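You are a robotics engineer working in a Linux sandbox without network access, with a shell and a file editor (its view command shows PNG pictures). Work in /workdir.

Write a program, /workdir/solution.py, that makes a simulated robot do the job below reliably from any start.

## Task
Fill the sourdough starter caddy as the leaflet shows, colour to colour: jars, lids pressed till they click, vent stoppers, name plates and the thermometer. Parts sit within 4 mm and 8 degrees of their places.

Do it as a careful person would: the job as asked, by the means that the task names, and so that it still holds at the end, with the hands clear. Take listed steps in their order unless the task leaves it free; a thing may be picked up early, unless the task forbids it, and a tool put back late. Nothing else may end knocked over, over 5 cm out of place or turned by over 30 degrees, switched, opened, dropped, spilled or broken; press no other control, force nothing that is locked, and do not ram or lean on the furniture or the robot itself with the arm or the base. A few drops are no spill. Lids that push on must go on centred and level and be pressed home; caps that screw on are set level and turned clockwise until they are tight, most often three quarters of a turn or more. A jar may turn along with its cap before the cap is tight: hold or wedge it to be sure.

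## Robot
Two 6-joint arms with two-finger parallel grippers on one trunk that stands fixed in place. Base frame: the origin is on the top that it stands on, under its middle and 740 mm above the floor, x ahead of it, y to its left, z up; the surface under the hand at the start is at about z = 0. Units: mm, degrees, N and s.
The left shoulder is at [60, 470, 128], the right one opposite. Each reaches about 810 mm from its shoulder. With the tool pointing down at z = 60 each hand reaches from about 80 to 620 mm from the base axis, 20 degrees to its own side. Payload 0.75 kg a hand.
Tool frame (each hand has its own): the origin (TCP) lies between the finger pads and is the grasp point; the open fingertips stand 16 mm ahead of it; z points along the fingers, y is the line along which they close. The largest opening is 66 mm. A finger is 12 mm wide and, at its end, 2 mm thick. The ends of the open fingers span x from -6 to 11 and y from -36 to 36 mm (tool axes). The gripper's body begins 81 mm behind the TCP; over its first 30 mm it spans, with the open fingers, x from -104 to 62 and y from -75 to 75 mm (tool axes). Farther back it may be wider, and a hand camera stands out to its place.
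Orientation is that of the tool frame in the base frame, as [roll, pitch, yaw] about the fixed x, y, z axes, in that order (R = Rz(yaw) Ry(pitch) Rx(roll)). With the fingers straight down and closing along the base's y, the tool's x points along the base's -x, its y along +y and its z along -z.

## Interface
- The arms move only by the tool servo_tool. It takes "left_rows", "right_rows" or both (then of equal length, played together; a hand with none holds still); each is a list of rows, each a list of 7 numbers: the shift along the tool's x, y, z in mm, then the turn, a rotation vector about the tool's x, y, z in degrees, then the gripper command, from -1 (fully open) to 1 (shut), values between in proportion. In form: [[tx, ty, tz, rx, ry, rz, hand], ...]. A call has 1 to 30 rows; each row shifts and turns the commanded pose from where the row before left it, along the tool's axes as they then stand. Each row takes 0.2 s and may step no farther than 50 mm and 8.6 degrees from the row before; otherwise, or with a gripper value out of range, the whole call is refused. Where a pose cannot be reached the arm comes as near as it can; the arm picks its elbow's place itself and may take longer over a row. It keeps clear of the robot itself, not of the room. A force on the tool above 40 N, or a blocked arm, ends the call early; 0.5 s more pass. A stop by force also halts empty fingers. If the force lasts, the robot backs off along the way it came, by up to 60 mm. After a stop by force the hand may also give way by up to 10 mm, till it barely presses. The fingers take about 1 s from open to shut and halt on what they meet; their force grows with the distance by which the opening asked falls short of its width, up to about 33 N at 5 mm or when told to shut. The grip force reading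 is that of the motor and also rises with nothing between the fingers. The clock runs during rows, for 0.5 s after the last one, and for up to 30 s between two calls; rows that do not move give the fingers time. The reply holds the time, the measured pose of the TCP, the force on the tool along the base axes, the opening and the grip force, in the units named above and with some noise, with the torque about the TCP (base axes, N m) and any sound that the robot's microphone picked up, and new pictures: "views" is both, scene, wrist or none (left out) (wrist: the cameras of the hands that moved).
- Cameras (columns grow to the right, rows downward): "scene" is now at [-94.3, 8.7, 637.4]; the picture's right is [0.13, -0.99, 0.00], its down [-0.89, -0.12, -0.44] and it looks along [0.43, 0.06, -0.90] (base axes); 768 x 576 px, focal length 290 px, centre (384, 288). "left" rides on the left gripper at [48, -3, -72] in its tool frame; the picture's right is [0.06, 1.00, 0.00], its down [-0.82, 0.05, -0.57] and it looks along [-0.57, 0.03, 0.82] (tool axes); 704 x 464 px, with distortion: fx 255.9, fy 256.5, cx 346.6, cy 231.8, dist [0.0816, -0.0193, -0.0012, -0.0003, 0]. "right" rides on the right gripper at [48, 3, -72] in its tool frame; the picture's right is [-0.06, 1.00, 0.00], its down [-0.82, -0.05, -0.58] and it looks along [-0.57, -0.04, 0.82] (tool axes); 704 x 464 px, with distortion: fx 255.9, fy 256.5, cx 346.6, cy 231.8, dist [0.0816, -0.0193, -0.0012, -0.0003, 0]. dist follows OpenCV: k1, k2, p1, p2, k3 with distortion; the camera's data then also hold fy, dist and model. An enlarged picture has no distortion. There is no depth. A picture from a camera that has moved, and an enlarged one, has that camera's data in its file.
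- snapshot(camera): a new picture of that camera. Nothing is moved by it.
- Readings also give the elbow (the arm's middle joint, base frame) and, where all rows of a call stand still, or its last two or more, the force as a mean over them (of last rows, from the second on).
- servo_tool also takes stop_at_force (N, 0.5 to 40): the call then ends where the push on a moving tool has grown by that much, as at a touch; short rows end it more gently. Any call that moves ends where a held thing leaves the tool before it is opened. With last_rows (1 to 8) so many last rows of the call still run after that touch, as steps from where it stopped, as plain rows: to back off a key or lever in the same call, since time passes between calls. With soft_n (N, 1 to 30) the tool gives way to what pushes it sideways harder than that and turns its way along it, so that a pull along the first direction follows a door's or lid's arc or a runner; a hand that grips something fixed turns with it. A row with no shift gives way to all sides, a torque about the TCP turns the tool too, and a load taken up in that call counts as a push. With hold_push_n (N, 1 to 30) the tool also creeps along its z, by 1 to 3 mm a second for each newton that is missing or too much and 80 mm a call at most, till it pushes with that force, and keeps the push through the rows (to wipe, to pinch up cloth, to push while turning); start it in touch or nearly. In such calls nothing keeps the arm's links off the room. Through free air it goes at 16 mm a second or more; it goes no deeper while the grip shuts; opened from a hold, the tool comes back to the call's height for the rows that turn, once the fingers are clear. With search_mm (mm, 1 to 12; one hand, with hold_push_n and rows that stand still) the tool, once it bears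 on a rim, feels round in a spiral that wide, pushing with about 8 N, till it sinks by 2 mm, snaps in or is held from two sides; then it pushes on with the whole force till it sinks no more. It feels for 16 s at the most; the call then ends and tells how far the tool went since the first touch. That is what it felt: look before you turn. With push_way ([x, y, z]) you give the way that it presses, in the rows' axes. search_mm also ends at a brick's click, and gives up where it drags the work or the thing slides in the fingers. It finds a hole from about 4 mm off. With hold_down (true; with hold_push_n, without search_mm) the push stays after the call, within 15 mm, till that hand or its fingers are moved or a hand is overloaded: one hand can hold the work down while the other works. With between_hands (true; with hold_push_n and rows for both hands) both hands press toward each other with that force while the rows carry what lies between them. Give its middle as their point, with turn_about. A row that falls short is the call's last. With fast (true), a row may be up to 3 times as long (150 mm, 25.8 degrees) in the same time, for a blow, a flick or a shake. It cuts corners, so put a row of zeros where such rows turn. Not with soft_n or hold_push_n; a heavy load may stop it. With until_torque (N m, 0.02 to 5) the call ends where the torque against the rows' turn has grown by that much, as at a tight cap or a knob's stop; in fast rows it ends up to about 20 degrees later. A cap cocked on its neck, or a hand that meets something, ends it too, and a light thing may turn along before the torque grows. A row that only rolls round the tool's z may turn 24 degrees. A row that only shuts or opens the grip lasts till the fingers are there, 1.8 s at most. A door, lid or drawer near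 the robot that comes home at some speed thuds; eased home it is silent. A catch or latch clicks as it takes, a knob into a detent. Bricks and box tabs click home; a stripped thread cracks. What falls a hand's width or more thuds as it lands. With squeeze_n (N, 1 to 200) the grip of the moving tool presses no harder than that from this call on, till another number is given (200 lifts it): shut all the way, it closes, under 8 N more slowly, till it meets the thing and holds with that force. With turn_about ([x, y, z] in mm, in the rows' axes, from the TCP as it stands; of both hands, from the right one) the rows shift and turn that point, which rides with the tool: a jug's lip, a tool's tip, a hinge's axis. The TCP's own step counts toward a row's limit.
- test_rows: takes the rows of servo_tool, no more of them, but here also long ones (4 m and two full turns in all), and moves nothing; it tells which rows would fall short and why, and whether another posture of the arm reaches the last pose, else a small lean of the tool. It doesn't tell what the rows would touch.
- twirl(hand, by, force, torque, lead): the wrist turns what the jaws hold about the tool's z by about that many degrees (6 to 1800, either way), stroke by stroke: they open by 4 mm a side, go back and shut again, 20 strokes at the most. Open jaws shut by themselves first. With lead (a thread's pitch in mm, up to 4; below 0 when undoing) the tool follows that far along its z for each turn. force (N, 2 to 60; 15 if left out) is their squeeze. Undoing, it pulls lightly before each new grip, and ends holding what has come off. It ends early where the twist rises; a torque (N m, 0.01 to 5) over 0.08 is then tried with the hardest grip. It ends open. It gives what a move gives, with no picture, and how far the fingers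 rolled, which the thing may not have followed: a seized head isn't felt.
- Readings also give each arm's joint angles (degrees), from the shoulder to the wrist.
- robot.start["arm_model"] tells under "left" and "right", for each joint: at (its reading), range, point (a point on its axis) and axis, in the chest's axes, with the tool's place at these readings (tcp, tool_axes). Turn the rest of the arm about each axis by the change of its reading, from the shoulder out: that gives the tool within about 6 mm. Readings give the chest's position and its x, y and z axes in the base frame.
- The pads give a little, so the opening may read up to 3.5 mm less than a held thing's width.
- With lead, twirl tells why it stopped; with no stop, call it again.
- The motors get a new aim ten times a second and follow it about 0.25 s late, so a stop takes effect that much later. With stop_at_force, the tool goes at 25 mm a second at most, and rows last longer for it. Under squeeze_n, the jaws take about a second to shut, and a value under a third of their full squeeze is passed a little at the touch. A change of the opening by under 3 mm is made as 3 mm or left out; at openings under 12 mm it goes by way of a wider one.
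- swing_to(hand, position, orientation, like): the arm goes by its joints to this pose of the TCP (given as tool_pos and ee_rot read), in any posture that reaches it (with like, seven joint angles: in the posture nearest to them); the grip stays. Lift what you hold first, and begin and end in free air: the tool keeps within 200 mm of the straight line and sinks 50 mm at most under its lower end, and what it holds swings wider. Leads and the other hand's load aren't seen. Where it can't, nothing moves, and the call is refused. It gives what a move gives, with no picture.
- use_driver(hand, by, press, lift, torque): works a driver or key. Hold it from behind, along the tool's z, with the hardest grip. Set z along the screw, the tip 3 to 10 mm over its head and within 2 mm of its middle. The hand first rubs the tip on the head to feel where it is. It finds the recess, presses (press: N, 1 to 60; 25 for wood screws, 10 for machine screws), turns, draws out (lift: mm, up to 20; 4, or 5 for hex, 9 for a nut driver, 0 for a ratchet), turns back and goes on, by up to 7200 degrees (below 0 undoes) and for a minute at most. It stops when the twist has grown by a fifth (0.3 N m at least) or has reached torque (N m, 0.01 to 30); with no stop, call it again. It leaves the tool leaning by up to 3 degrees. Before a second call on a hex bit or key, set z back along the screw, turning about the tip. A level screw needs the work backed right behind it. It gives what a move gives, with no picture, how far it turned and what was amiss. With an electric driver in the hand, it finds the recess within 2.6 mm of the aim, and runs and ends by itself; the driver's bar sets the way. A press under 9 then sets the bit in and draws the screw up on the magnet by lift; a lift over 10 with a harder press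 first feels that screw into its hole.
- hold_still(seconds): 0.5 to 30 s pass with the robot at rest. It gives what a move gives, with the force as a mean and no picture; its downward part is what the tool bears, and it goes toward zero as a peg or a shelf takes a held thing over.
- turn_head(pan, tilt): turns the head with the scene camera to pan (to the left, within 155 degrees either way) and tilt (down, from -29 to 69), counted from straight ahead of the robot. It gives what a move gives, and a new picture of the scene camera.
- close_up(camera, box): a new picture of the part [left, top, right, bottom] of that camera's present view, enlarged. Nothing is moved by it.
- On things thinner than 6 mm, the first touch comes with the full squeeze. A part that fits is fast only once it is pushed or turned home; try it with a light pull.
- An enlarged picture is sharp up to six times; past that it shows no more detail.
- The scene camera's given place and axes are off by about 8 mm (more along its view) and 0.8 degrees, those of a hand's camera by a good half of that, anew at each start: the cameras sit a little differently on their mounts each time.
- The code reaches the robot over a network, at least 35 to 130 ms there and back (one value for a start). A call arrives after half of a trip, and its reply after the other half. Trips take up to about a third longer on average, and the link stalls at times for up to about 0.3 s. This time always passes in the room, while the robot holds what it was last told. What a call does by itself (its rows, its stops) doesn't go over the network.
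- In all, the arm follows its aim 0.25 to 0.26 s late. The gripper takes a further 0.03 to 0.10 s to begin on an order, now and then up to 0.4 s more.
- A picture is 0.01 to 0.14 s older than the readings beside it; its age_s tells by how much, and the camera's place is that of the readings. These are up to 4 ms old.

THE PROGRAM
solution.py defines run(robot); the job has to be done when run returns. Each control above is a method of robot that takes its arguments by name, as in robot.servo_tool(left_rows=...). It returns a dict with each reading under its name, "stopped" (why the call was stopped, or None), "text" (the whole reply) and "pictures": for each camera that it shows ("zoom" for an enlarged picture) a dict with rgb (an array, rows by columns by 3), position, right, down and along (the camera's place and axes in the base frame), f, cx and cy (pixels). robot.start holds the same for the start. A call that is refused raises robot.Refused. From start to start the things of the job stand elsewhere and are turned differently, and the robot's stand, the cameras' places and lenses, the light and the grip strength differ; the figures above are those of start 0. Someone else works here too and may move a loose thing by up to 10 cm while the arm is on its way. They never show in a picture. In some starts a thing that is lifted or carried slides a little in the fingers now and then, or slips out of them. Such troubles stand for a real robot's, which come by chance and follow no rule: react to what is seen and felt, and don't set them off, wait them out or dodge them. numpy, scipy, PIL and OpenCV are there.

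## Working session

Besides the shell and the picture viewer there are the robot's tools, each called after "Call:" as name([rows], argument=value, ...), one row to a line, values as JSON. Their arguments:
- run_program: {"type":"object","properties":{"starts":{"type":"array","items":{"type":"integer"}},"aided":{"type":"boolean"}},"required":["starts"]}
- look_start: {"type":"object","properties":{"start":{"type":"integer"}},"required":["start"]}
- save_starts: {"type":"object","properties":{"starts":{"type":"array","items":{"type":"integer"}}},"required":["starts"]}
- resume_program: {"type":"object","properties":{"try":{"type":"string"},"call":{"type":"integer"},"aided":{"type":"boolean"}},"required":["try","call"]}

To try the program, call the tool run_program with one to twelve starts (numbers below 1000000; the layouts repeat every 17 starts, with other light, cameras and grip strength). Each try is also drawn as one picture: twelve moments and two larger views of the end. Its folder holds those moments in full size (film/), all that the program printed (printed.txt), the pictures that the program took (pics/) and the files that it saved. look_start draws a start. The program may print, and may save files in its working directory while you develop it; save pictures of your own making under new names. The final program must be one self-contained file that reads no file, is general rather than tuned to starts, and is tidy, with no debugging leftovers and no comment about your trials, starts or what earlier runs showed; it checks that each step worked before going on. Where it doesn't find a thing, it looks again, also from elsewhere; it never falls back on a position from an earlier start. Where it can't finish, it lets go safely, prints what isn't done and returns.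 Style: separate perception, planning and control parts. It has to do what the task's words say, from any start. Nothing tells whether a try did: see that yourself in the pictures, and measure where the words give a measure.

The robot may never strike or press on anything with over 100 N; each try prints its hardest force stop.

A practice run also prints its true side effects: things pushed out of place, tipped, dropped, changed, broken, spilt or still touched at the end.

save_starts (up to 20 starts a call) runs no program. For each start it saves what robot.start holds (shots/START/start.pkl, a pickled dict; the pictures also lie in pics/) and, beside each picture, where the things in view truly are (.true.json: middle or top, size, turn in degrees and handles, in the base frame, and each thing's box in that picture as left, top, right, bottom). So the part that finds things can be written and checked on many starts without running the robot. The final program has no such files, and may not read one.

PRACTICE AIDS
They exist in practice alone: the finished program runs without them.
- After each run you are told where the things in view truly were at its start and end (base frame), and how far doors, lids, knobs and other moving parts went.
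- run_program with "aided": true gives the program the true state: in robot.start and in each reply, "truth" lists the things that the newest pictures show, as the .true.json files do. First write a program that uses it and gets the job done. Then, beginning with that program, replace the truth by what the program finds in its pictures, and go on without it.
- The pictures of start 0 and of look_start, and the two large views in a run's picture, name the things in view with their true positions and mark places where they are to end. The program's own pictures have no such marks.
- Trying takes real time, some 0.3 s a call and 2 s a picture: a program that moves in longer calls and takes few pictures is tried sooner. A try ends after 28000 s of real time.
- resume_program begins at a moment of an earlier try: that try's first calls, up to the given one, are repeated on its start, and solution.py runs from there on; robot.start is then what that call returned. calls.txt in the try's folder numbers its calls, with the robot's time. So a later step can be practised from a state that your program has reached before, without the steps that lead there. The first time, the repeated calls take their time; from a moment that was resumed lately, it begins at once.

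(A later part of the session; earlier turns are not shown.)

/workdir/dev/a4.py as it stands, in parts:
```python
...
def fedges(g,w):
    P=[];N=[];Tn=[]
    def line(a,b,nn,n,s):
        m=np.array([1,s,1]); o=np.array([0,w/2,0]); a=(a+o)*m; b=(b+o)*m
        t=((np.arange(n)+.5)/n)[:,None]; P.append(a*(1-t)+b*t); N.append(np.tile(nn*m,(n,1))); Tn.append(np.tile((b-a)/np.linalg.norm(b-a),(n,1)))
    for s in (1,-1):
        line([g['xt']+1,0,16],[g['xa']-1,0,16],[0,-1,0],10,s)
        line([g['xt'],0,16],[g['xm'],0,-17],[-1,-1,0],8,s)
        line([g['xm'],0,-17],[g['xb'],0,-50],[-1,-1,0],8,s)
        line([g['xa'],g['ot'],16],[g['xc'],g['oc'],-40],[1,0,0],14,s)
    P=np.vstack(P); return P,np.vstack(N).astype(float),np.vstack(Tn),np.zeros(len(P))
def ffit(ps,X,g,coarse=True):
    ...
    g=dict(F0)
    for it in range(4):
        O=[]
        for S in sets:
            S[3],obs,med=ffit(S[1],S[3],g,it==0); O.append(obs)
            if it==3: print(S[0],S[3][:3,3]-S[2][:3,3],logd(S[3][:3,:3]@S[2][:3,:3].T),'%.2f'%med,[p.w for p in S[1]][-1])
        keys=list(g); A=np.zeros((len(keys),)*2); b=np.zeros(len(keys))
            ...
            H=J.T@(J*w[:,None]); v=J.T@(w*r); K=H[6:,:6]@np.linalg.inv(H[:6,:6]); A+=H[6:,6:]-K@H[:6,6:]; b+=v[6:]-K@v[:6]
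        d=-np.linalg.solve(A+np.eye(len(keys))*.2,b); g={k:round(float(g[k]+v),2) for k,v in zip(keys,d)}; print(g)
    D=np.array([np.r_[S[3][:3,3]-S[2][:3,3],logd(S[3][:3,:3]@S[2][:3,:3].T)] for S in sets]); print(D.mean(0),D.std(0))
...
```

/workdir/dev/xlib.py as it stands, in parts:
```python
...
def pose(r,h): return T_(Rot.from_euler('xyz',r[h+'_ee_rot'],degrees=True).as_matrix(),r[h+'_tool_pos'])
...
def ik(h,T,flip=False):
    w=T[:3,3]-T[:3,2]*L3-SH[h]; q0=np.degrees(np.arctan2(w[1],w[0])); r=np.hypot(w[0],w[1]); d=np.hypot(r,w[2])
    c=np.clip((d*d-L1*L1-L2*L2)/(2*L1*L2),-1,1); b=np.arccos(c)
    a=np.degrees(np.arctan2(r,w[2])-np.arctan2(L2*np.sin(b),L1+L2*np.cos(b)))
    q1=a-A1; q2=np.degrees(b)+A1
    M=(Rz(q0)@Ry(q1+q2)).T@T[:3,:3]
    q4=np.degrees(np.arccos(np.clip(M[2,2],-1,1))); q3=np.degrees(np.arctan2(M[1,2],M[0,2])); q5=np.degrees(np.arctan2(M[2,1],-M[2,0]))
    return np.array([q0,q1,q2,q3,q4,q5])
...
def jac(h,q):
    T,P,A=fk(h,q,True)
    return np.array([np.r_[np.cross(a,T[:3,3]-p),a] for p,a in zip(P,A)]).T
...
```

View /workdir/v/f.png

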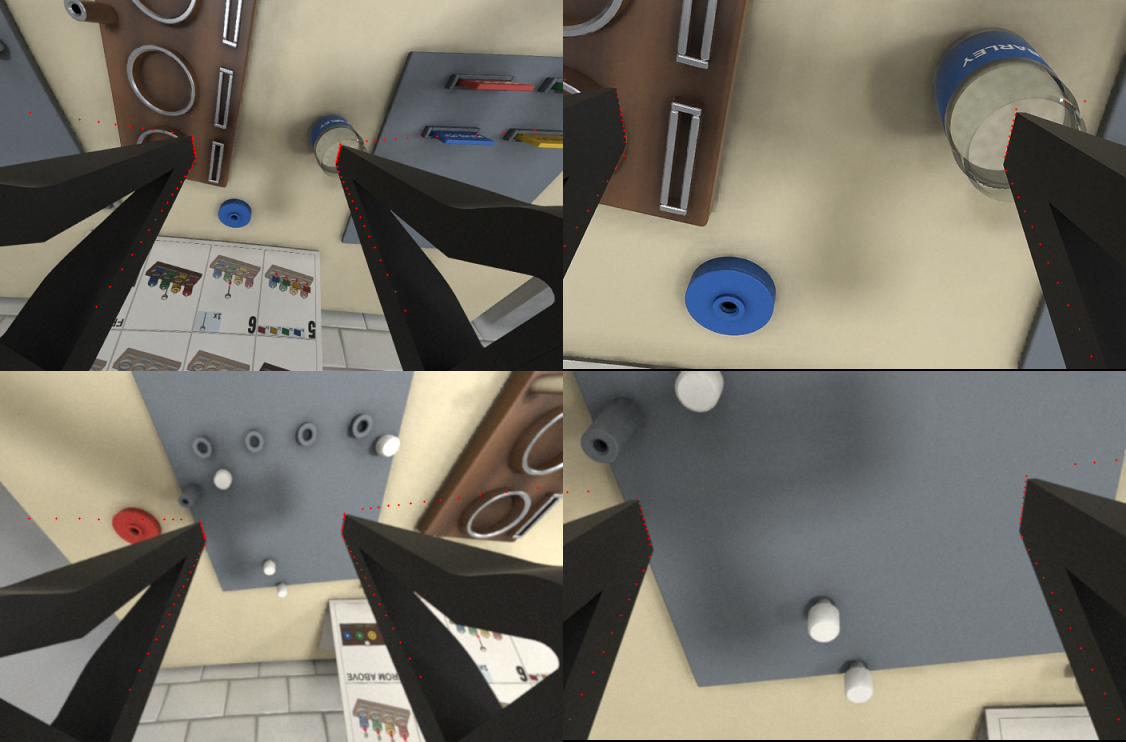

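```bash
cd /workdir/dev && sed -i 's/^F0=.*/F0=dict(xa=7.3,xt=-2.3,xb=-16.5,xc=18.5,oc=30,ot=1.5,xm=-9.4)/; s/if it==3: print(S\[0\]/if it==30: print(S[0]/; s/for it in range(4):/for it in range(6):/; s/g,it==0)/g,it in(0,2))/' a4.py && python3 a4.py
```

```text
{'xa': 8.17, 'xt': -1.48, 'xb': -15.93, 'xc': 18.99, 'oc': 28.8, 'ot': 1.61, 'xm': -8.64}
{'xa': 8.38, 'xt': -1.32, 'xb': -15.32, 'xc': 19.29, 'oc': 28.08, 'ot': 1.68, 'xm': -8.19}
{'xa': 8.45, 'xt': -1.32, 'xb': -14.84, 'xc': 19.44, 'oc': 27.52, 'ot': 1.68, 'xm': -7.87}
{'xa': 8.49, 'xt': -1.38, 'xb': -14.3, 'xc': 19.61, 'oc': 26.88, 'ot': 1.58, 'xm': -7.66}
{'xa': 8.51, 'xt': -1.42, 'xb': -13.85, 'xc': 19.75, 'oc': 26.38, 'ot': 1.5, 'xm': -7.53}
{'xa': 8.54, 'xt': -1.43, 'xb': -13.55, 'xc': 19.88, 'oc': 25.98, 'ot': 1.45, 'xm': -7.41}
[-0.11  0.38  0.16  0.05 -0.07  0.02] [3.64 3.18 5.08 0.56 0.3  0.33]
[[8.507904332176288, 14.509086954413206], [0.20968817973357545, 15.387016575182813], [-14.489624463001476, -55.21623954073941], [23.879155172577537, -44.33078016396813], [4.495501347619957, -5.650206710070705]]
[[9.2, 14.7], [0.1, 14.4], [-15.3, -54.9], [24.1, -44.4], [29.3, -49.9], [5.0, -7.0]]
[[26.1, -46.8], [31.2, -53.0], [32.8, -58.5], [30.0, -62.2], [28.2, -63.2], [21.0, -64.6]]
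```

View /workdir/v/f.png

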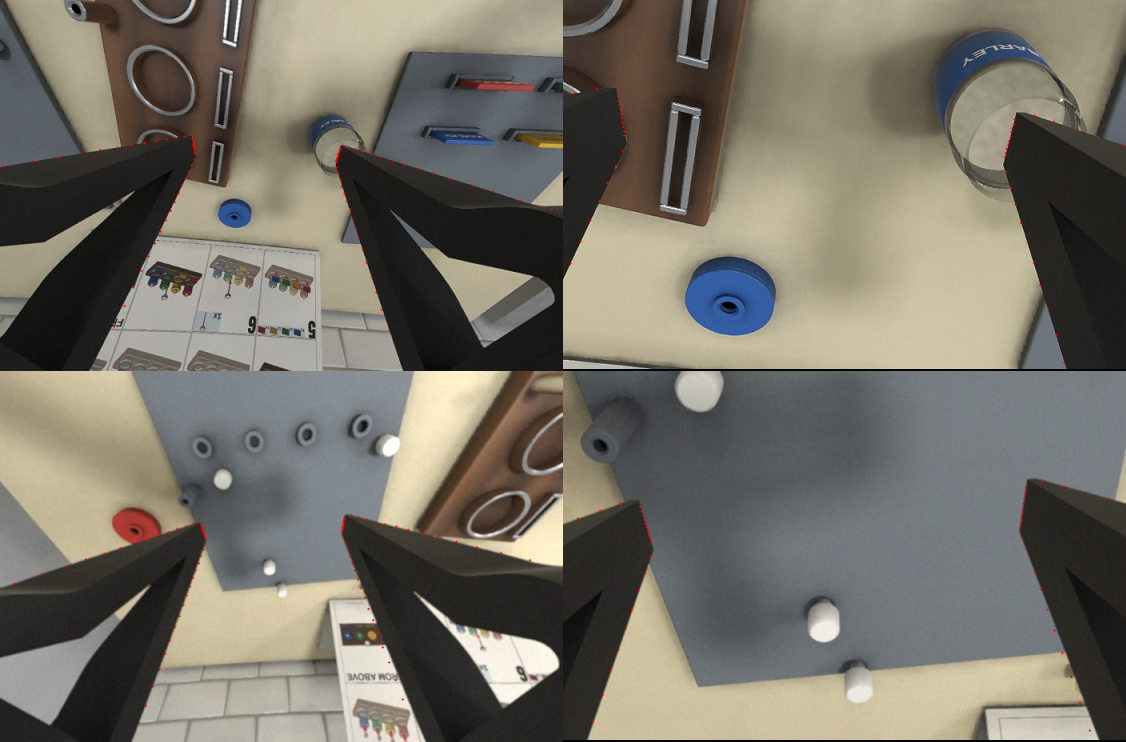

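```bash
cd /workdir/dev && python3 - <<'E'
s=open('a4.py').read()
s=s.replace("F0=dict(xa=7.3,xt=-2.3,xb=-16.5,xc=18.5,oc=30,ot=1.5,xm=-9.4)","F0=dict(xa=8.5,xt=-1.5,xb=-14.5,xc=19.5,oc=27,ot=1.5,xm=-8,yt=0,ym=0,yb=0,zb=16,dx=0,dxb=0,dxc=0)")
a=s.index("        line([g['xt']+1"); b=s.index("    P=np.vstack(P); return")
s=s[:a]+'''        d=g['dx']*s; db=g['dxb']*s
        line([g['xt']+1+d,g['yt'],g['zb']],[g['xa']-1+d,g['yt'],16],[0,-1,0],10,s)
        line([g['xt']+d,g['yt'],g['zb']],[g['xm']+(d+db)/2,g['ym'],-17],[-1,-1,0],8,s)
        line([g['xm']+(d+db)/2,g['ym'],-17],[g['xb']+db,g['yb'],-50],[-1,-1,0],8,s)
        line([g['xa']+d,g['ot'],16],[g['xc']+g['dxc']*s,g['oc'],-40],[1,0,0],14,s)
'''+s[b:]
s=s.replace("O.append(obs)","O.append(obs); MED.append(med)").replace("O=[]","O=[]; MED=[]").replace("print(g)","print(np.mean(MED).round(2),g if it>6 else '')").replace("range(6)","range(9)")
open('a4.py','w').write(s)
E
python3 a4.py
```

```text
0.31 
0.29 
0.28 
0.27 
0.26 
0.24 
0.22 
0.22 {'xa': 8.98, 'xt': -0.92, 'xb': -13.36, 'xc': 20.12, 'oc': 26.14, 'ot': 1.98, 'xm': -13.01, 'yt': -0.13, 'ym': 3.25, 'yb': 0.05, 'zb': 16.12, 'dx': 0.01, 'dxb': -0.0, 'dxc': -0.01}
0.21 {'xa': 9.0, 'xt': -0.9, 'xb': -13.82, 'xc': 20.15, 'oc': 26.09, 'ot': 2.0, 'xm': -13.05, 'yt': -0.13, 'ym': 3.27, 'yb': 0.32, 'zb': 16.12, 'dx': 0.01, 'dxb': 0.0, 'dxc': -0.01}
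[0.03 0.33 0.4  0.03 0.15 0.  ] [3.59 2.96 5.12 0.33 0.27 0.3 ]
[[9.025608928187744, 14.815160653238834], [0.7676907374369719, 15.602330216525402], [-15.17702175017741, -54.80676923423154], [23.867581857943588, -43.78604009623537], [4.74271288297102, -5.086280953757196]]
[[9.6, 15.0], [0.5, 14.9], [-14.1, -54.5], [24.7, -44.4], [29.8, -49.9], [5.6, -6.9]]
[[25.6, -45.6], [30.8, -52.0], [32.4, -57.8], [29.5, -61.7], [27.6, -62.6], [20.1, -64.1]]
```

```bash
cd /workdir/dev && sed -i 's/^F0=.*/F0=dict(xa=9,xt=-.9,xb=-25,xc=20.15,oc=26,ot=2,xm=-13,yt=0,ym=3.3,yb=6.6,zb=16,dx=0,dxb=0,dxc=0)/' a4.py && python3 a4.py | tail -6
```

```text
0.18 {'xa': 8.71, 'xt': -1.19, 'xb': -25.23, 'xc': 19.96, 'oc': 26.24, 'ot': 2.01, 'xm': -13.19, 'yt': -0.12, 'ym': 3.25, 'yb': 6.67, 'zb': 16.08, 'dx': 0.01, 'dxb': -0.05, 'dxc': -0.01}
0.18 {'xa': 8.71, 'xt': -1.19, 'xb': -25.24, 'xc': 19.96, 'oc': 26.24, 'ot': 2.01, 'xm': -13.19, 'yt': -0.12, 'ym': 3.25, 'yb': 6.67, 'zb': 16.08, 'dx': 0.01, 'dxb': -0.05, 'dxc': -0.01}
[-0.    0.37  0.46  0.06  0.    0.02] [3.62 3.01 5.12 0.35 0.27 0.32]
[[8.793380689244337, 14.758768042176854], [0.5392110023868639, 15.50961887722778], [-15.303725652923873, -54.92622936616681], [23.754908410870453, -43.77663377296962], [4.545484569633693, -5.134994987425287]]
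[[9.3, 15.0], [0.2, 14.8], [-14.1, -54.6], [24.6, -44.5], [29.7, -49.9], [5.4, -7.0]]
[[25.5, -45.5], [30.7, -51.9], [32.3, -57.8], [29.4, -61.6], [27.5, -62.6], [20.0, -64.1]]
```

```bash
cd /workdir/dev && cat > a5.py <<'E'
from xlib import *
import glob
for run in sorted(glob.glob('../runs/008_*'))[:4]:
    L=pickle.load(open(run+'/log.pkl','rb')); h='left'; E=[];Tq=[]
    idx=[i for i,l in enumerate(L) if l[0]=='hold_still']
    for l in L[idx[0]-40:idx[0]+10]:
        r=l[2]; q=ik(h,pose(r,h)); J=jac(h,q); J[:3]/=1000
        E.append(q-ik(h,l[3][h])); Tq.append(J.T@np.r_[r[h+'_contact_force'],r[h+'_torque']])
    E=np.array(E);Tq=np.array(Tq)
    A=[np.polyfit(E[:,j],Tq[:,j],1) for j in range(6)]
    print(run[-7:],'K Nm/deg',np.array([a[0] for a in A]),'zero',np.array([-a[1]/a[0] for a in A]),'noise',np.array([np.std(Tq[:,j]-np.polyval(a,E[:,j])) for j,a in enumerate(A)]))
    print('     lo',np.percentile(E,15,0),'hi',np.percentile(E,85,0))
print(L[idx[0]][2]['text'][:1500])
E
python3 a5.py
```

```text
start47 K Nm/deg [ 0.26 -0.24  4.82  0.52 -3.58  0.05] zero [-0.51  1.86  0.11  0.74 -0.02 -0.35] noise [0.21 0.4  0.9  0.12 0.85 0.02]
     lo [-0.47 -0.49 -0.33  0.54 -0.4  -0.71] hi [-0.22  1.65  0.71  0.89  0.23 -0.25]
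start48 K Nm/deg [ 0.7  -0.36  4.88  0.6  -4.95  0.04] zero [-0.15  1.04  0.06  0.03  0.01 -0.1 ] noise [0.17 0.36 0.91 0.1  0.85 0.03]
     lo [-0.28 -0.69 -0.41 -0.16 -0.19 -0.39] hi [0.06 1.24 0.64 0.2  0.21 0.02]
start49 K Nm/deg [ 0.63 -0.32  5.47  0.65 -5.18  0.05] zero [ 0.02  0.83  0.29 -0.07 -0.23  0.06] noise [0.23 0.4  0.85 0.12 1.05 0.03]
     lo [-0.16 -1.14 -0.15 -0.34 -0.44 -0.18] hi [ 0.18  0.86  0.81  0.08 -0.03  0.21]
start50 K Nm/deg [ 0.72 -0.35  4.09  0.45 -3.4   0.07] zero [-0.05  0.85  0.1   0.09 -0.01 -0.02] noise [0.18 0.37 1.1  0.13 0.78 0.02]
     lo [-0.23 -0.93 -0.4  -0.16 -0.38 -0.27] hi [0.02 0.94 0.79 0.16 0.28 0.09]
clock: 55.9
left_tool_pos: [307.9, 203.5, 177.8]
left_ee_rot: [179.1, -0.8, 130.0]
left_contact_force: [-5.4, 5.4, -3.6]
left_mean force: [-5.52, 5.46, -3.29]
left_torque: [-0.14, -0.05, -0.01]
left_width: 6.0
left_finger_force: 0.0
left_joint angles: [47.6, 2.2, 0.0, 97.1, -1.0, 81.6, -2.3]
left_elbow: [107.9, 417.9, 426.0]
right_tool_pos: [298.5, -433.6, 319.2]
right_ee_rot: [179.3, -0.3, 180.0]
right_contact_force: [2.4, -0.3, 1.4]
right_mean force: [1.77, 0.61, 0.67]
right_torque: [-0.01, -0.04, -0.03]
right_width: 6.0
right_finger_force: 0.0
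right_joint angles: [8.0, -19.7, 0.0, 92.6, 0.8, 107.3, 8.2]
right_elbow: [16.1, -476.0, 431.1]
chest position: [0.1, -0.0, 128.0]
chest axes: [[1.0, 0.0, 0.0], [0.0, 1.0, 0.0], [0.0, 0.0, 1.0]]
head pan, tilt: [0.1, 60.0]
```

```bash
cd /workdir/dev && cat > a5.py <<'E'
from xlib import *
import glob
for run in sorted(glob.glob('../runs/008_*'))[:3]+sorted(glob.glob('../runs/005_*')):
    L=pickle.load(open(run+'/log.pkl','rb')); h='left'; A=[];W=[];E=[]
    for l in L[1:]:
        r=l[2]
        if 'out of reach' in r.get('text',''): break
        if h+'_torque' not in r: continue
        q=ik(h,pose(r,h)); J=jac(h,q); J[:3]/=1000
        e=(q-ik(h,l[3][h])+180)%360-180
        if q[2]<35 or abs(e).max()>3: continue
        B=np.linalg.inv(J.T); A.append(np.c_[B*e,B]); W.append(np.r_[r[h+'_contact_force'],r[h+'_torque']]); E.append(e)
    A=np.array(A);W=np.array(W)
    x=np.linalg.lstsq(A[:,:3].reshape(-1,12),W[:,:3].ravel(),rcond=1e-4)[0]; P=A@x
    y=np.linalg.lstsq(A[:,3:].reshape(-1,12),W[:,3:].ravel(),rcond=1e-4)[0]
    print(run[-11:],len(A),'K',x[:6],'bias',x[6:],'res',(W-P)[:,:3].std(0),'Kt',y[:6])
E
python3 a5.py
```

```text
008_start47 64 K [-0.19  1.41  1.87 10.53  0.16  0.26] bias [-0.34 -0.24  0.12 -4.69  0.12  0.38] res [1.45 1.55 1.41] Kt [-0.25  0.16 -0.13  0.18  0.38  0.02]
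008_start48 64 K [ 0.2   1.82  1.27 36.51  0.17  0.04] bias [ 6.17  6.88  7.21 11.51  7.01 -6.24] res [1.85 1.7  2.02] Kt [-0.02  0.24 -0.29  0.16  0.43  0.01]
008_start49 64 K [ 0.06  1.7   1.44 36.81  0.41  0.23] bias [ 11.48   2.39   1.42   7.87   1.74 -11.51] res [1.61 1.44 1.67] Kt [-0.06  0.26 -0.2   0.15  0.01 -0.02]
005_start15 42 K [ 0.    1.15  1.21 -3.99 -1.56 -0.02] bias [ 1.24  0.04 -0.04 -0.85 -0.17 -1.31] res [1.58 2.58 1.8 ] Kt [ 0.06 -0.12  0.19 -0.06 -0.   -0.02]
005_start25 40 K [-0.15  1.43  1.79  0.75 -0.93 -0.06] bias [ 2.18  0.71  0.35 -0.89  0.56 -2.03] res [1.53 1.77 1.37] Kt [ 0.   -0.12  0.24 -0.06  0.46 -0.01]
005_start42 40 K [ 0.3   1.28  1.48  0.54 -1.6  -0.88] bias [-0.66 -0.18 -0.49  0.76 -0.59  0.85] res [1.95 2.09 1.54] Kt [-0.   -0.02  0.05 -0.04  0.18 -0.  ]
/005_start8 40 K [ 0.25  1.34  1.36  2.01  0.1  -0.62] bias [ 0.95 -0.96 -1.2   0.1  -1.36 -0.94] res [1.67 2.25 1.3 ] Kt [ 0.03 -0.1   0.14 -0.06  0.02 -0.04]
```

```bash
mkdir -p /workdir/src && cd /workdir/src && cat > 00_head.py <<'E'
"""Fills the sourdough starter caddy: jars, lids, vent stoppers, name plates, thermometer.

The file has five parts: models (geometry, the robot, the things of the job), perception,
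planning, control, and the job itself.  Units are mm, degrees and N.  A pose is a 4 x 4 matrix.
"""
import itertools
from dataclasses import dataclass, field

import cv2
import numpy as np
from scipy.optimize import least_squares
from scipy.spatial.transform import Rotation

cv2.setNumThreads(1)

E
cat > 10_geometry.py <<'E'
# ======================================================================================
# Models: geometry
# ======================================================================================

X, Y, Z = np.eye(3)


def frame(rotation=np.eye(3), position=(0, 0, 0)):
    rotation, position = np.asarray(rotation, float), np.asarray(position, float)
    pose = np.zeros(np.broadcast_shapes(rotation.shape[:-2], position.shape[:-1]) + (4, 4))
    pose[..., :3, :3], pose[..., :3, 3], pose[..., 3, 3] = rotation, position, 1
    return pose


def shift(offset):
    return frame(position=offset)


def turn(vector):
    """Rotation matrices of rotation vectors."""
    vector = np.asarray(vector, float)
    matrices = Rotation.from_rotvec(np.radians(vector.reshape(-1, 3))).as_matrix()
    return matrices.reshape(vector.shape[:-1] + (3, 3))


def about(axis, angle):
    """Rotation matrices about one unit axis."""
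    angle = np.radians(np.asarray(angle, float))[..., None, None]
    cross = np.array([[0, -axis[2], axis[1]], [axis[2], 0, -axis[0]], [-axis[1], axis[0], 0]])
    return np.eye(3) + np.sin(angle) * cross + (1 - np.cos(angle)) * (cross @ cross)


def turn_vector(rotation):
    return np.degrees(Rotation.from_matrix(rotation).as_rotvec())


def turn_between(a, b):
    """The least rotation that takes the direction a to b."""
    return turn(unit(np.cross(a, b)) * angle_between(a, b))


def inverse(pose):
    back = np.swapaxes(pose[..., :3, :3], -1, -2)
    return frame(back, -(back @ pose[..., :3, 3:])[..., 0])


def placed(pose, points):
    """Points given in a pose's frame, in the frame that the pose is given in."""
    points = np.asarray(points, float)
    if points.ndim == 1:
        return pose[..., :3, :3] @ points + pose[..., :3, 3]
    return points @ np.swapaxes(pose[..., :3, :3], -1, -2) + pose[..., None, :3, 3]


def length(vector):
    return np.linalg.norm(vector, axis=-1)


def unit(vector):
    return vector / (length(vector)[..., None] + 1e-12)


def angle_between(a, b):
    return np.degrees(np.arccos(np.clip((unit(a) * unit(b)).sum(-1), -1, 1)))


def heading(vector):
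    return np.degrees(np.arctan2(vector[..., 1], vector[..., 0]))


def difference(pose, other):
    """Shift and turn, as six numbers, that lead from the other pose to this one."""
    return np.r_[pose[:3, 3] - other[:3, 3], turn_vector(pose[:3, :3] @ other[:3, :3].T)]


def nudged(pose, step):
    return frame(turn(step[..., 3:]) @ pose[:3, :3], pose[:3, 3] + step[..., :3])


def spokes(count):
    """Level unit vectors, evenly spread round the circle."""
    return about(Z, np.arange(count) * 360 / count)[:, :, 0]


def grid(*values):
    return np.array(list(itertools.product(*values)), float)


@dataclass
class Solid:
    """A box (half sizes x, y) or a round piece (foot and top radius) between two heights."""
    is_round: bool
    a: float
    b: float
    low: float
    high: float
    pose: np.ndarray = field(default_factory=frame)

    def at(self, pose):
        return Solid(self.is_round, self.a, self.b, self.low, self.high, pose @ self.pose)

    def corners(self, count=48):
        if self.is_round:
            ring = spokes(count)
            points = np.r_[self.a * ring + self.low * Z, self.b * ring + self.high * Z]
        else:
            points = grid((-self.a, self.a), (-self.b, self.b), (self.low, self.high))
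        return placed(self.pose, points)

    def distance(self, points):
        """Signed distance of points from the solid; a cone counts as a cylinder."""
        local = (points - self.pose[:3, 3]) @ self.pose[:3, :3]
        x, y = local[..., 0], local[..., 1]
        over = np.abs(local[..., 2] - (self.low + self.high) / 2) - (self.high - self.low) / 2
        if self.is_round:
            side = np.sqrt(x * x + y * y) - max(self.a, self.b)
        else:
            side = self._join(np.abs(x) - self.a, np.abs(y) - self.b)
        return self._join(side, over)

    @staticmethod
    def _join(a, b):
        return np.where((a > 0) & (b > 0), np.sqrt(a * a + b * b), np.maximum(a, b))


def box(half_x, half_y, low, high, x=0, y=0):
    return Solid(False, half_x, half_y, low, high, shift([x, y, 0]))


def drum(radius, low, high, x=0, y=0):
    return Solid(True, radius, radius, low, high, shift([x, y, 0]))


def cone(foot_radius, top_radius, low, high):
    return Solid(True, foot_radius, top_radius, low, high)


E
cat > 12_robot.py <<'E'
# ======================================================================================
# Models: the robot
# ======================================================================================

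SHOULDER = {"left": np.array([60, 470, 128.0]), "right": np.array([60, -470, 128.0])}
UPPER_ARM, UPPER_ARM_BEND, FOREARM, HAND_LENGTH = 305.85, 11.227, 300.0, 199.7
FULL_OPENING = 66.0
FINGERTIP = np.array([3.5, 0, 16.0])        # midway between the fingers' ends, tool frame


def forward(side, joints):
    """Tool pose, wrist and elbow for waist, shoulder, elbow, forearm, pitch and roll angles."""
    q = np.moveaxis(np.asarray(joints, float), -1, 0)
    waist = about(Z, q[0])
    elbow = SHOULDER[side] + UPPER_ARM * (waist @ about(Y, q[1] + UPPER_ARM_BEND))[..., 2]
    forearm = waist @ about(Y, q[1] + q[2])
    wrist = elbow + FOREARM * forearm[..., 2]
    hand = forearm @ about(Z, q[3]) @ about(Y, q[4]) @ about(Z, q[5])
    return frame(hand, wrist + HAND_LENGTH * hand[..., 2]), wrist, elbow


def backward(side, pose):
    """Joint angles for tool poses; the elbow comes out straight where they are too far."""
    reach = pose[..., :3, 3] - HAND_LENGTH * pose[..., :3, 2] - SHOULDER[side]
    cosine = (length(reach) ** 2 - UPPER_ARM ** 2 - FOREARM ** 2) / (2 * UPPER_ARM * FOREARM)
    bend = np.arccos(np.clip(cosine, -1, 1))
    lean = (np.arctan2(length(reach[..., :2]), reach[..., 2])
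            - np.arctan2(FOREARM * np.sin(bend), UPPER_ARM + FOREARM * np.cos(bend)))
    forearm = about(Z, heading(reach)) @ about(Y, np.degrees(lean + bend))
    hand = np.swapaxes(forearm, -1, -2) @ pose[..., :3, :3]
    return np.stack([heading(reach),
                     np.degrees(lean) - UPPER_ARM_BEND,
                     np.degrees(bend) + UPPER_ARM_BEND,
                     heading(hand[..., 2]),
                     angle_between(hand[..., 2], Z),
                     np.degrees(np.arctan2(hand[..., 2, 1], -hand[..., 2, 0]))], -1)


class ArmModel:
    """Where the tool and its camera truly are for the joint angles that the motors read."""

    SPREAD = np.array([1.5, 1, 1, 2, 2.5, 10, 10, 2, 2, 2, 2, 1, 1, 5])

    def __init__(self, side, camera):
        self.side = side
        self.nominal_camera = camera        # in the tool frame, as the robot reports it
        self.camera = camera
        self.errors = np.zeros(14)          # five joint offsets, base shift, tool shift and turn

    def tool(self, joints, errors=None):
        offsets, base, tool = self._split(self.errors if errors is None else errors)
        return base @ forward(self.side, joints + offsets)[0] @ tool

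    def joints(self, pose):
        offsets, base, tool = self._split(self.errors)
        return backward(self.side, inverse(base) @ pose @ inverse(tool)) - offsets

    def calibrate(self, sightings, landmark):
        """Fits the errors to (joints, landmark in the tool frame, its covariance) triples."""
        joints, seen, covariances = map(np.array, zip(*sightings))
        floor = np.diag([0.3] * 3 + [0.1] * 3) ** 2
        weights = np.linalg.inv(np.linalg.cholesky(covariances + floor))

        def residuals(errors):
            misses = [weight @ difference(pose, landmark)
                      for weight, pose in zip(weights, self.tool(joints, errors) @ seen)]
            return np.r_[np.concatenate(misses), errors / self.SPREAD]

        self.errors = least_squares(residuals, self.errors, loss="soft_l1", f_scale=2).x
        return length((self.tool(joints) @ seen)[:, :3, 3] - landmark[:3, 3])

    @staticmethod
    def _split(errors):
        return np.r_[errors[:5], 0], shift(errors[5:8]), frame(turn(errors[11:]), errors[8:11])


def on_fingers(points, opening):
    """Points given as (x, outward from the inner face, z) on both fingers, in the tool frame."""
    points = np.asarray(points, float) + opening / 2 * Y
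    return [points, points * [1, -1, 1]]


def finger_hulls(opening):
    """Corners of convex pieces that cover the fingers as the hand's camera sees them."""
    wedge = [(-1.2, 0, 16), (8.7, 0, 16), (-1.2, 2, 16), (8.7, 2, 16), (24.5, 0, -44),
             (20, 26.2, -40), (-31, 8, -64), (-17, 0, -64), (-17, 38, -64), (25, 37, -62)]
    root = [(x, out, z) for out in (0, 34)
            for x, z in ((25, -45), (31, -52), (32.5, -58), (29, -62), (10, -62))]
    return on_fingers(wedge, opening) + on_fingers(root, opening)


E
cat > 14_things.py <<'E'
# ======================================================================================
# Models: the things of the job
# ======================================================================================

COLOURS = ("red", "yellow", "green", "blue")
STEPS = ("jar", "lid", "stopper", "plate", "thermometer")

# The caddy's frame lies on the table under its middle; x runs along the row, y to the tube.
PLACE_X = (-120.0, -40.0, 40.0, 120.0)
BOARD = box(163, 67, 0, 22)
RING_Y, RING_TOP, RING_INNER, RING_OUTER = 8.0, 38.0, 26.7, 31.0
SLOT_Y, SLOT_TOP, SLOT_INNER, SLOT_OUTER = -50.0, 32.0, (26.8, 3.3), (30.5, 6.4)
TUBE_Y, TUBE_TOP, TUBE_RADIUS = 52.5, 64.0, 7.0

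# A part's frame lies in its middle with z up; a plate's face looks along -y.
SHAPES = {
    "jar": [drum(26, -39, 25), drum(23.7, 25, 39)],
    "lid": [drum(27.5, -9, 4.5), drum(10, 4.5, 9)],
    "stopper": [cone(3.5, 5, -13, -9), drum(5, -9, -3), drum(9, -3, 11.5), cone(9, 7.5, 11.5, 13)],
    "plate": [box(26, 2.5, -18, 18)],
    "thermometer": [cone(0.5, 2.5, -59, -55), drum(2.5, -55, 47), drum(17, 47, 59)],
}
JAR_BAND = drum(26.2, -33, 3)


E
cat > 20_vision.py <<'E'
# ======================================================================================
# Perception: pictures, colours and outlines
# ======================================================================================

def camera_pose(picture):
    u, _, v = np.linalg.svd(np.array([picture[axis] for axis in ("right", "down", "along")]).T)
    return frame(u @ v, picture["position"])


def sample(image, pixels, outside=0):
    flat = pixels.reshape(len(pixels), -1, 2).astype(np.float32)
    values = cv2.remap(image, flat, None, cv2.INTER_LINEAR, borderValue=outside)
    return values.reshape(pixels.shape[:-1] + image.shape[2:])


def paint(image, pixels, value, rim=0):
    """Fills the convex hull of some pixels, and a rim round it."""
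    hull = cv2.convexHull(np.round(np.clip(pixels, -2e4, 2e4) * 8).astype(np.int32))
    cv2.fillConvexPoly(image, hull, value, cv2.LINE_8, 3)
    if rim:
        cv2.polylines(image, [hull], True, value, 2 * rim + 1, cv2.LINE_8, 3)


@dataclass
class View:
    """A picture without distortion, with its lens and the pose of its camera."""
    rgb: np.ndarray
    focal: float
    centre: np.ndarray
    pose: np.ndarray
    blinds: list = field(default_factory=list)      # corners of the robot's pieces in the way
    joints: np.ndarray = None                       # of the arm that carries the camera
    opening: float = FULL_OPENING

    def depth(self, points):
        return (points - self.pose[:3, 3]) @ self.pose[:3, 2]

    def project(self, points):
        local = (points - self.pose[:3, 3]) @ self.pose[:3, :3]
        return self.focal * local[..., :2] / np.maximum(local[..., 2:], 5) + self.centre

    def rays(self, pixels):
        flat = (np.asarray(pixels, float) - self.centre) / self.focal
        return flat @ self.pose[:3, :2].T + self.pose[:3, 2]

    def at_height(self, pixels, height):
        rays = self.rays(pixels)
        return self.pose[:3, 3] + rays * (height - self.pose[2, 3]) / np.minimum(rays[..., 2:], -1e-3)

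    def shows(self, points, margin=0):
        pixels, size = self.project(points), np.array(self.rgb.shape[1::-1])
        return ((pixels >= margin) & (pixels < size - margin)).all(-1) & (self.depth(points) > 20)

    def cover(self, solids=()):
        """For each pixel, the depth beyond which the robot or one of the solids hides things."""
        cover = np.full(self.rgb.shape[:2], 1e4, np.float32)
        hulls = self.blinds + [solid.corners(16) for solid in solids]
        for corners in sorted(hulls, key=lambda corners: -self.depth(corners).mean()):
            if self.depth(corners).max() > 20:
                paint(cover, self.project(corners), float(self.depth(corners).mean()), rim=2)
        return cover


def ramp(value, start, end):
    return np.clip((value - start) / (end - start), 0, 1)


def likeness(rgb, cue):
    """How much each pixel looks like a colour or a material; a full step is 1."""
    red, green, blue = np.moveaxis(np.log(rgb.astype(np.float32) + 8), -1, 0)
    if cue == "red":
        return ramp(red - green, 0.55, 0.85) * ramp(green - blue, 0.6, 0.4)
    if cue == "yellow":
        return ramp(green - blue, 0.45, 0.85) * ramp(red - green, -0.15, 0)
    if cue == "green":
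        return ramp(green - red, 0.15, 0.45) * ramp(green - blue, 0, 0.15)
    if cue == "blue":
        return ramp(blue - red, 0.35, 0.75) * ramp(blue - green, 0.05, 0.2)
    if cue == "wood":
        return (ramp(red - green, 0.14, 0.3) * ramp(red - green, 0.8, 0.65)
                * ramp(green - blue, 0.7, 0.5) * ramp(green, 5.0, 4.8))
    if cue == "mat":
        return (ramp(blue - red, -0.1, 0.05) * ramp(blue - red, 0.55, 0.4)
                * ramp(green, 5.2, 5.05) * ramp(green, 3.9, 4.15) * ramp(green - blue, 0.15, 0.05))
    if cue == "white":
        return 3 * np.minimum(red, blue)
    if cue == "steel":
        return 1.5 * (green + blue)
    if cue == "finger":
        return -2 * np.minimum(np.maximum(red, blue), 4.7)
    raise ValueError(cue)


@dataclass
class Edges:
    """Points on a thing's edges (its own frame) and the picture's normals toward the cue."""
    points: np.ndarray
    normals: np.ndarray
    cue: str = None
    weight: float = 1.0


def line(start, end, inward, count):
    start, end = np.asarray(start, float), np.asarray(end, float)
    points = start + (end - start) * (np.arange(count)[:, None] + 0.5) / count
    return np.stack(np.broadcast_arrays(points, unit(end - start), inward), 1)


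def circle(centre, radius, inside, count):
    out = spokes(count)
    return np.stack([centre + radius * out, np.cross(Z, out), -out if inside else out], 1)


def drawn_edges(view, pose, curves, cue, weight=1.0):
    """Edges along lines and circles: rows of (point, tangent, way to the cue's side)."""
    points, tangents, inward = np.moveaxis(np.concatenate(curves), 1, 0)
    pixels, ahead, aside = (view.project(placed(pose, points + 0.1 * step))
                            for step in (0, tangents, inward))
    normals = unit((ahead - pixels)[:, ::-1] * [1, -1])
    return Edges(points, normals * np.sign(((aside - pixels) * normals).sum(1))[:, None], cue, weight)


def silhouette(view, pose, solids, cue, weight=1.0, count=90):
    """Edges along the outline of a group of convex solids."""
    loops = []
    for solid in solids:
        corners = solid.corners()
        pixels = view.project(placed(pose, corners))
        order = cv2.convexHull(pixels.astype(np.float32), returnPoints=False)[:, 0]
        sides = pixels[np.roll(order, -1)] - pixels[order]
        loops.append((corners[order], pixels[order], length(sides), unit(sides[:, ::-1] * [-1, 1])))
    spacing = max(sum(loop[2].sum() for loop in loops) / count, 1.5)
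    points, normals = [], []
    for own, (corners, _, sizes, inward) in enumerate(loops):
        ends = np.r_[0, np.cumsum(sizes)]
        part, side = np.modf(np.interp(np.arange(spacing / 2, ends[-1], spacing), ends, range(len(ends))))
        side = side.astype(int) % len(corners)
        spots = corners[side] + part[:, None] * (np.roll(corners, -1, 0)[side] - corners[side])
        beyond = view.project(placed(pose, spots)) - 0.7 * inward[side]
        free = np.ones(len(spots), bool)
        for other, (_, pixels, _, walls) in enumerate(loops):
            if other != own:
                free &= (((beyond[:, None] - pixels) * walls).sum(-1) < 0).any(1)
        points.append(spots[free])
        normals.append(inward[side][free])
    return Edges(np.concatenate(points), np.concatenate(normals), cue, weight)


def match_edges(view, cover, pose, edges, span):
    """Seeks each edge within span pixels; gives where it lies, whether found, whether in sight."""
    points = placed(pose, edges.points)
    pixels = view.project(points)
    steps = np.arange(-2 * np.ceil(span) - 5, 2 * np.ceil(span) + 6) / 2
    probes = pixels[:, None] + steps[:, None] * edges.normals[:, None]
    clear = sample(cover, probes) > view.depth(points)[:, None]
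    clear &= ((probes > 1) & (probes < np.array(view.rgb.shape[1::-1]) - 2)).all(-1)
    rgb = sample(view.rgb, probes).astype(np.float32)
    contrast = length(rgb[:, 6:-2] - rgb[:, 2:-6])
    merit = contrast / (contrast + 30) * (contrast > 7) * (clear[:, 8:] & clear[:, :-8])
    if edges.cue:
        alike = likeness(rgb, edges.cue)
        merit *= np.clip(alike[:, 8:] - alike[:, :-8], 0, 1)
    peaks = (contrast[:, 1:-1] >= contrast[:, :-2]) & (contrast[:, 1:-1] > contrast[:, 2:])
    merit = merit[:, 1:-1] * peaks * np.exp(-0.5 * (steps[5:-5] / span) ** 2)
    best, rows = merit.argmax(1), np.arange(len(points))
    before, peak, after = (contrast[rows, best + k] for k in range(3))
    offset = steps[5 + best] + 0.25 * (before - after) / np.minimum(before + after - 2 * peak, -1e-3)
    middle = len(steps) // 2
    in_sight = clear[:, middle - 4] & clear[:, middle + 4] & (view.depth(points) > 25)
    found = in_sight & (merit.max(1) > 0.06)
    return pixels + (offset * found)[:, None] * edges.normals, found, in_sight


@dataclass
class Fit:
    pose: np.ndarray
    support: float          # share of the edges in sight that the pictures bear out
    count: float            # how many do
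    covariance: np.ndarray


def fit_pose(views, outline, pose, spread, spans, solids=(), axes=np.eye(3), expected=None):
    """Moves a thing till its outline lies on the pictures' edges.

    spread holds the doubt of the expected pose (shift and turn along the axes), spans the
    search widths in pixels from round to round, solids whatever may hide the thing.
    """
    expected = pose if expected is None else expected
    covers = [view.cover(solids) for view in views]
    prior = np.kron(np.eye(2), axes.T) / np.asarray(spread, float)[:, None]
    prior = prior.T @ prior
    for span in spans:
        scale = max(span / 3, 0.7)
        matches = [(view, edges, *match_edges(view, cover, pose, edges, span))
                   for view, cover in zip(views, covers)
                   for edges in outline(view, pose) if len(edges.points)]
        for _ in range(4):
            information, pull = prior.copy(), prior @ difference(expected, pose)
            borne_out, in_sight = 0, 1e-6
            for view, edges, targets, found, visible in matches:
                points = placed(pose, edges.points)
                pixels = view.project(points)
                misses = ((targets - pixels) * edges.normals).sum(1)
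                slopes = ((view.project(points[:, None] + 0.01 * np.eye(3)) - pixels[:, None])
                          * edges.normals[:, None]).sum(-1) / 0.01
                slopes = np.c_[slopes, np.radians(np.cross(points - pose[:3, 3], slopes))]
                weights = edges.weight * found / (1 + (misses / (1.5 * scale)) ** 2) ** 2 / scale ** 2 / 3
                information += slopes.T @ (slopes * weights[:, None])
                pull += slopes.T @ (weights * misses)
                borne_out += edges.weight * (found & (np.abs(misses) < 2 * scale)).sum()
                in_sight += edges.weight * visible.sum()
            pose = nudged(pose, np.linalg.solve(information, pull))
    return Fit(pose, borne_out / in_sight, borne_out, np.linalg.inv(information))


def finger_outline(view, pose):
    curves = []
    for ends, inward, count in (([(-0.2, -0.1, 16), (7.7, -0.1, 16)], Y, 12),
                                ([(-1.2, -0.1, 16), (-25.2, 6.65, -50)], X + Y, 24),
                                ([(8.7, 2, 16), (20, 26.25, -40)], -X, 24)):
        for points, mirror in zip(on_fingers(ends, view.opening), (1, -1)):
            curves.append(line(*points, inward * [1, mirror, 1], count))
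    return [drawn_edges(view, pose, curves, "finger")]


def steel_curves():
    """The upper edges of the caddy's rings, slots and tube."""
    curves = [circle([0, TUBE_Y, TUBE_TOP], TUBE_RADIUS, True, 12)]
    for x in PLACE_X:
        curves += [circle([x, RING_Y, RING_TOP], RING_OUTER, True, 32),
                   circle([x, RING_Y, RING_TOP - 2], RING_INNER, False, 32)]
        slot = np.array([x, SLOT_Y, SLOT_TOP])
        for way, (half, inward) in itertools.product((1, -1), ((SLOT_INNER, 1), (SLOT_OUTER, -1))):
            side, end = slot + way * half[1] * Y, slot + way * half[0] * X
            curves += [line(side - 25 * X, side + 25 * X, way * inward * Y, 6),
                       line(end - (half[1] - 1) * Y, end + (half[1] - 1) * Y, way * inward * X, 2)]
    return curves


def slab_curves(slab, eye, count):
    """The upper edges of a box whose side faces are turned away from the eye, and the others."""
    far, near = [], []
    for out, half, along in ((X, slab.a, slab.b * Y), (-X, slab.a, slab.b * Y),
                             (Y, slab.b, slab.a * X), (-Y, slab.b, slab.a * X)):
        facing = eye @ out > half
        middle = out * half + (slab.low if facing else slab.high) * Z
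        (near if facing else far).append(line(middle - 0.96 * along, middle + 0.96 * along, -out, count))
    return far, near


def slab_outline(view, pose, slab, cue):
    far, near = slab_curves(slab, placed(inverse(pose), view.pose[:3, 3]), 24)
    return [drawn_edges(view, pose, curves, cue, weight)
            for curves, weight in ((far, 1.0), (near, 0.1)) if curves]


def caddy_outline(view, pose):
    return [drawn_edges(view, pose, steel_curves(), "steel")] + slab_outline(view, pose, BOARD, "wood")


E
cat > ../build.sh <<'E'
#!/bin/bash
# build.sh            -> dev/sol.py (library with debug lines)
# build.sh final      -> solution.py without debug lines
# build.sh tail.py    -> solution.py = debug build + dev/hooks.py + tail
cd /workdir
cat src/*.py > dev/sol.py; cat dev/hooks.py >> dev/sol.py
if [ "$1" = final ]; then cat src/*.py | grep -v '#dbg' > solution.py
elif [ -n "$1" ]; then cat dev/sol.py $1 > solution.py; fi
E
chmod +x ../build.sh
cat > ../dev/hooks.py <<'E'

# ---------------------------------------------------------------- development hooks
import sys, os, time, pickle, json, glob
np.set_printoptions(precision=1, suppress=True, linewidth=200)
_LOG=[None]; _CLOCK=[0,0]
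def dbg(*a):
    s=' '.join('%.2f'%x if isinstance(x,(float,np.floating)) else str(x) for x in a)
    if _LOG[0]: _LOG[0].write('%d t%.0f %s\n'%(_CLOCK[1],_CLOCK[0],s))
    elif os.environ.get('V'): print(s)
class Spy:
    def __init__(s,robot):
        s._r=robot; s.start=robot.start; s.Refused=robot.Refused; _LOG[0]=open('log.txt','w',buffering=1); s._f=open('log.pkl','wb'); s._put('start',{},robot.start); s.truth=robot.start.get('truth')
    def _put(s,name,kw,r):
        q=dict(r); q['pictures']={c:{k:v for k,v in p.items() if k!='rgb'} for c,p in r.get('pictures',{}).items()}
        pickle.dump((name,kw,q),s._f); s._f.flush()
    def __getattr__(s,name):
        def f(**kw):
            r=getattr(s._r,name)(**kw); _CLOCK[1]+=1; _CLOCK[0]=r.get('clock',_CLOCK[0]); s._put(name,kw,r)
            if r.get('truth'): s.truth=r['truth']
            return r
        return f
def loadlog(run):
    f=open(run+'/log.pkl','rb'); o=[]
    while True:
        try: o.append(pickle.load(f))
        except Exception: return o
def loadpic(f):
    j=json.load(open(f[:-4]+'.json')); im=cv2.imread(f)[...,::-1].copy()
    if 'dist' in j:
        K=np.array([[j['f'],0,j['cx']-.5],[0,j['fy'],j['cy']-.5],[0,0,1]]); K2=K.copy(); K2[0,0]=K2[1,1]=j['f']=j['f']*1.1
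        im=cv2.undistort(im,K,np.array(j['dist'],float),None,K2)
    j['rgb']=im; return j
def overlay(view,pose,outline,im=None,col=(255,0,255),k=1):
    if im is None: im=cv2.resize(np.ascontiguousarray(np.clip(view.rgb,0,255).astype(np.uint8)[...,::-1]),None,fx=k,fy=k)
    for e in outline(view,pose):
        for u in view.project(placed(pose,e.points)):
            cv2.circle(im,tuple(int(x) for x in np.clip(((u+.5)*k-.5)*4,-9999,9999).round()),3,col,-1,cv2.LINE_8,2)
    return im
E
cd .. && ./build.sh && cat dev/a2.py
```

```text
from xfit import *
import xfit
G0.update(ri=26.6,riz=35,si=3.2,so=6.5,sl=26.8,slo=30.4,sz=29,bz=19.6)
out={}
for run in sorted(glob.glob('../runs/005_*')):
    L=pickle.load(open(run+'/log.pkl','rb')); t=L[0][2]['truth'][0]; C=T_(Rz(t['yaw']),[*t['centre'][:2],0])
    for h in ('left','right'):
        ps=[Pic(f) for f in sorted(glob.glob(run+f'/pics/*{h}.png'))]; rs=[l[2] for l in L if h in l[2]['pictures']]
        mx=np.max([p.bgr.max(2) for p in ps],0); mask=cv2.erode((mx>120).astype(np.uint8),np.ones((7,7)))
        rec=[]
        for p,r in list(zip(ps,rs))[1:]:
            prep(p,mask); T0=np.linalg.inv(C)@p.T; M=np.linalg.inv(C)@pose(r,h)
            best=max((fit(p,T,G0,(6,4,3,2)) for T in coarse(p,T0,M[:3,3],2)),key=lambda a:a[1])
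            best=fit(p,best[0],G0,(3,2,2))
            E=best[0]@np.linalg.inv(T0)@M
            rec.append(dict(file=p.file,T=best[0],n=best[1],H=best[2],C=C,M=pose(r,h),X=np.linalg.inv(pose(r,h))@p.T,q=ik(h,pose(r,h)),mask=mask if not rec else None))
            Ew=C@E; Mw=pose(r,h); D=np.linalg.inv(Mw)@Ew
            if '_start8' in run: print(h[0],'n%3d'%best[1],ik(h,Mw).round(0),'W',(Ew[:3,3]-Mw[:3,3]).round(1),logd(Ew[:3,:3]@Mw[:3,:3].T).round(1),'T',D[:3,3].round(1),logd(D[:3,:3]).round(1))
        out[run,h]=rec
pickle.dump(out,open('poses.pkl','wb'))
```

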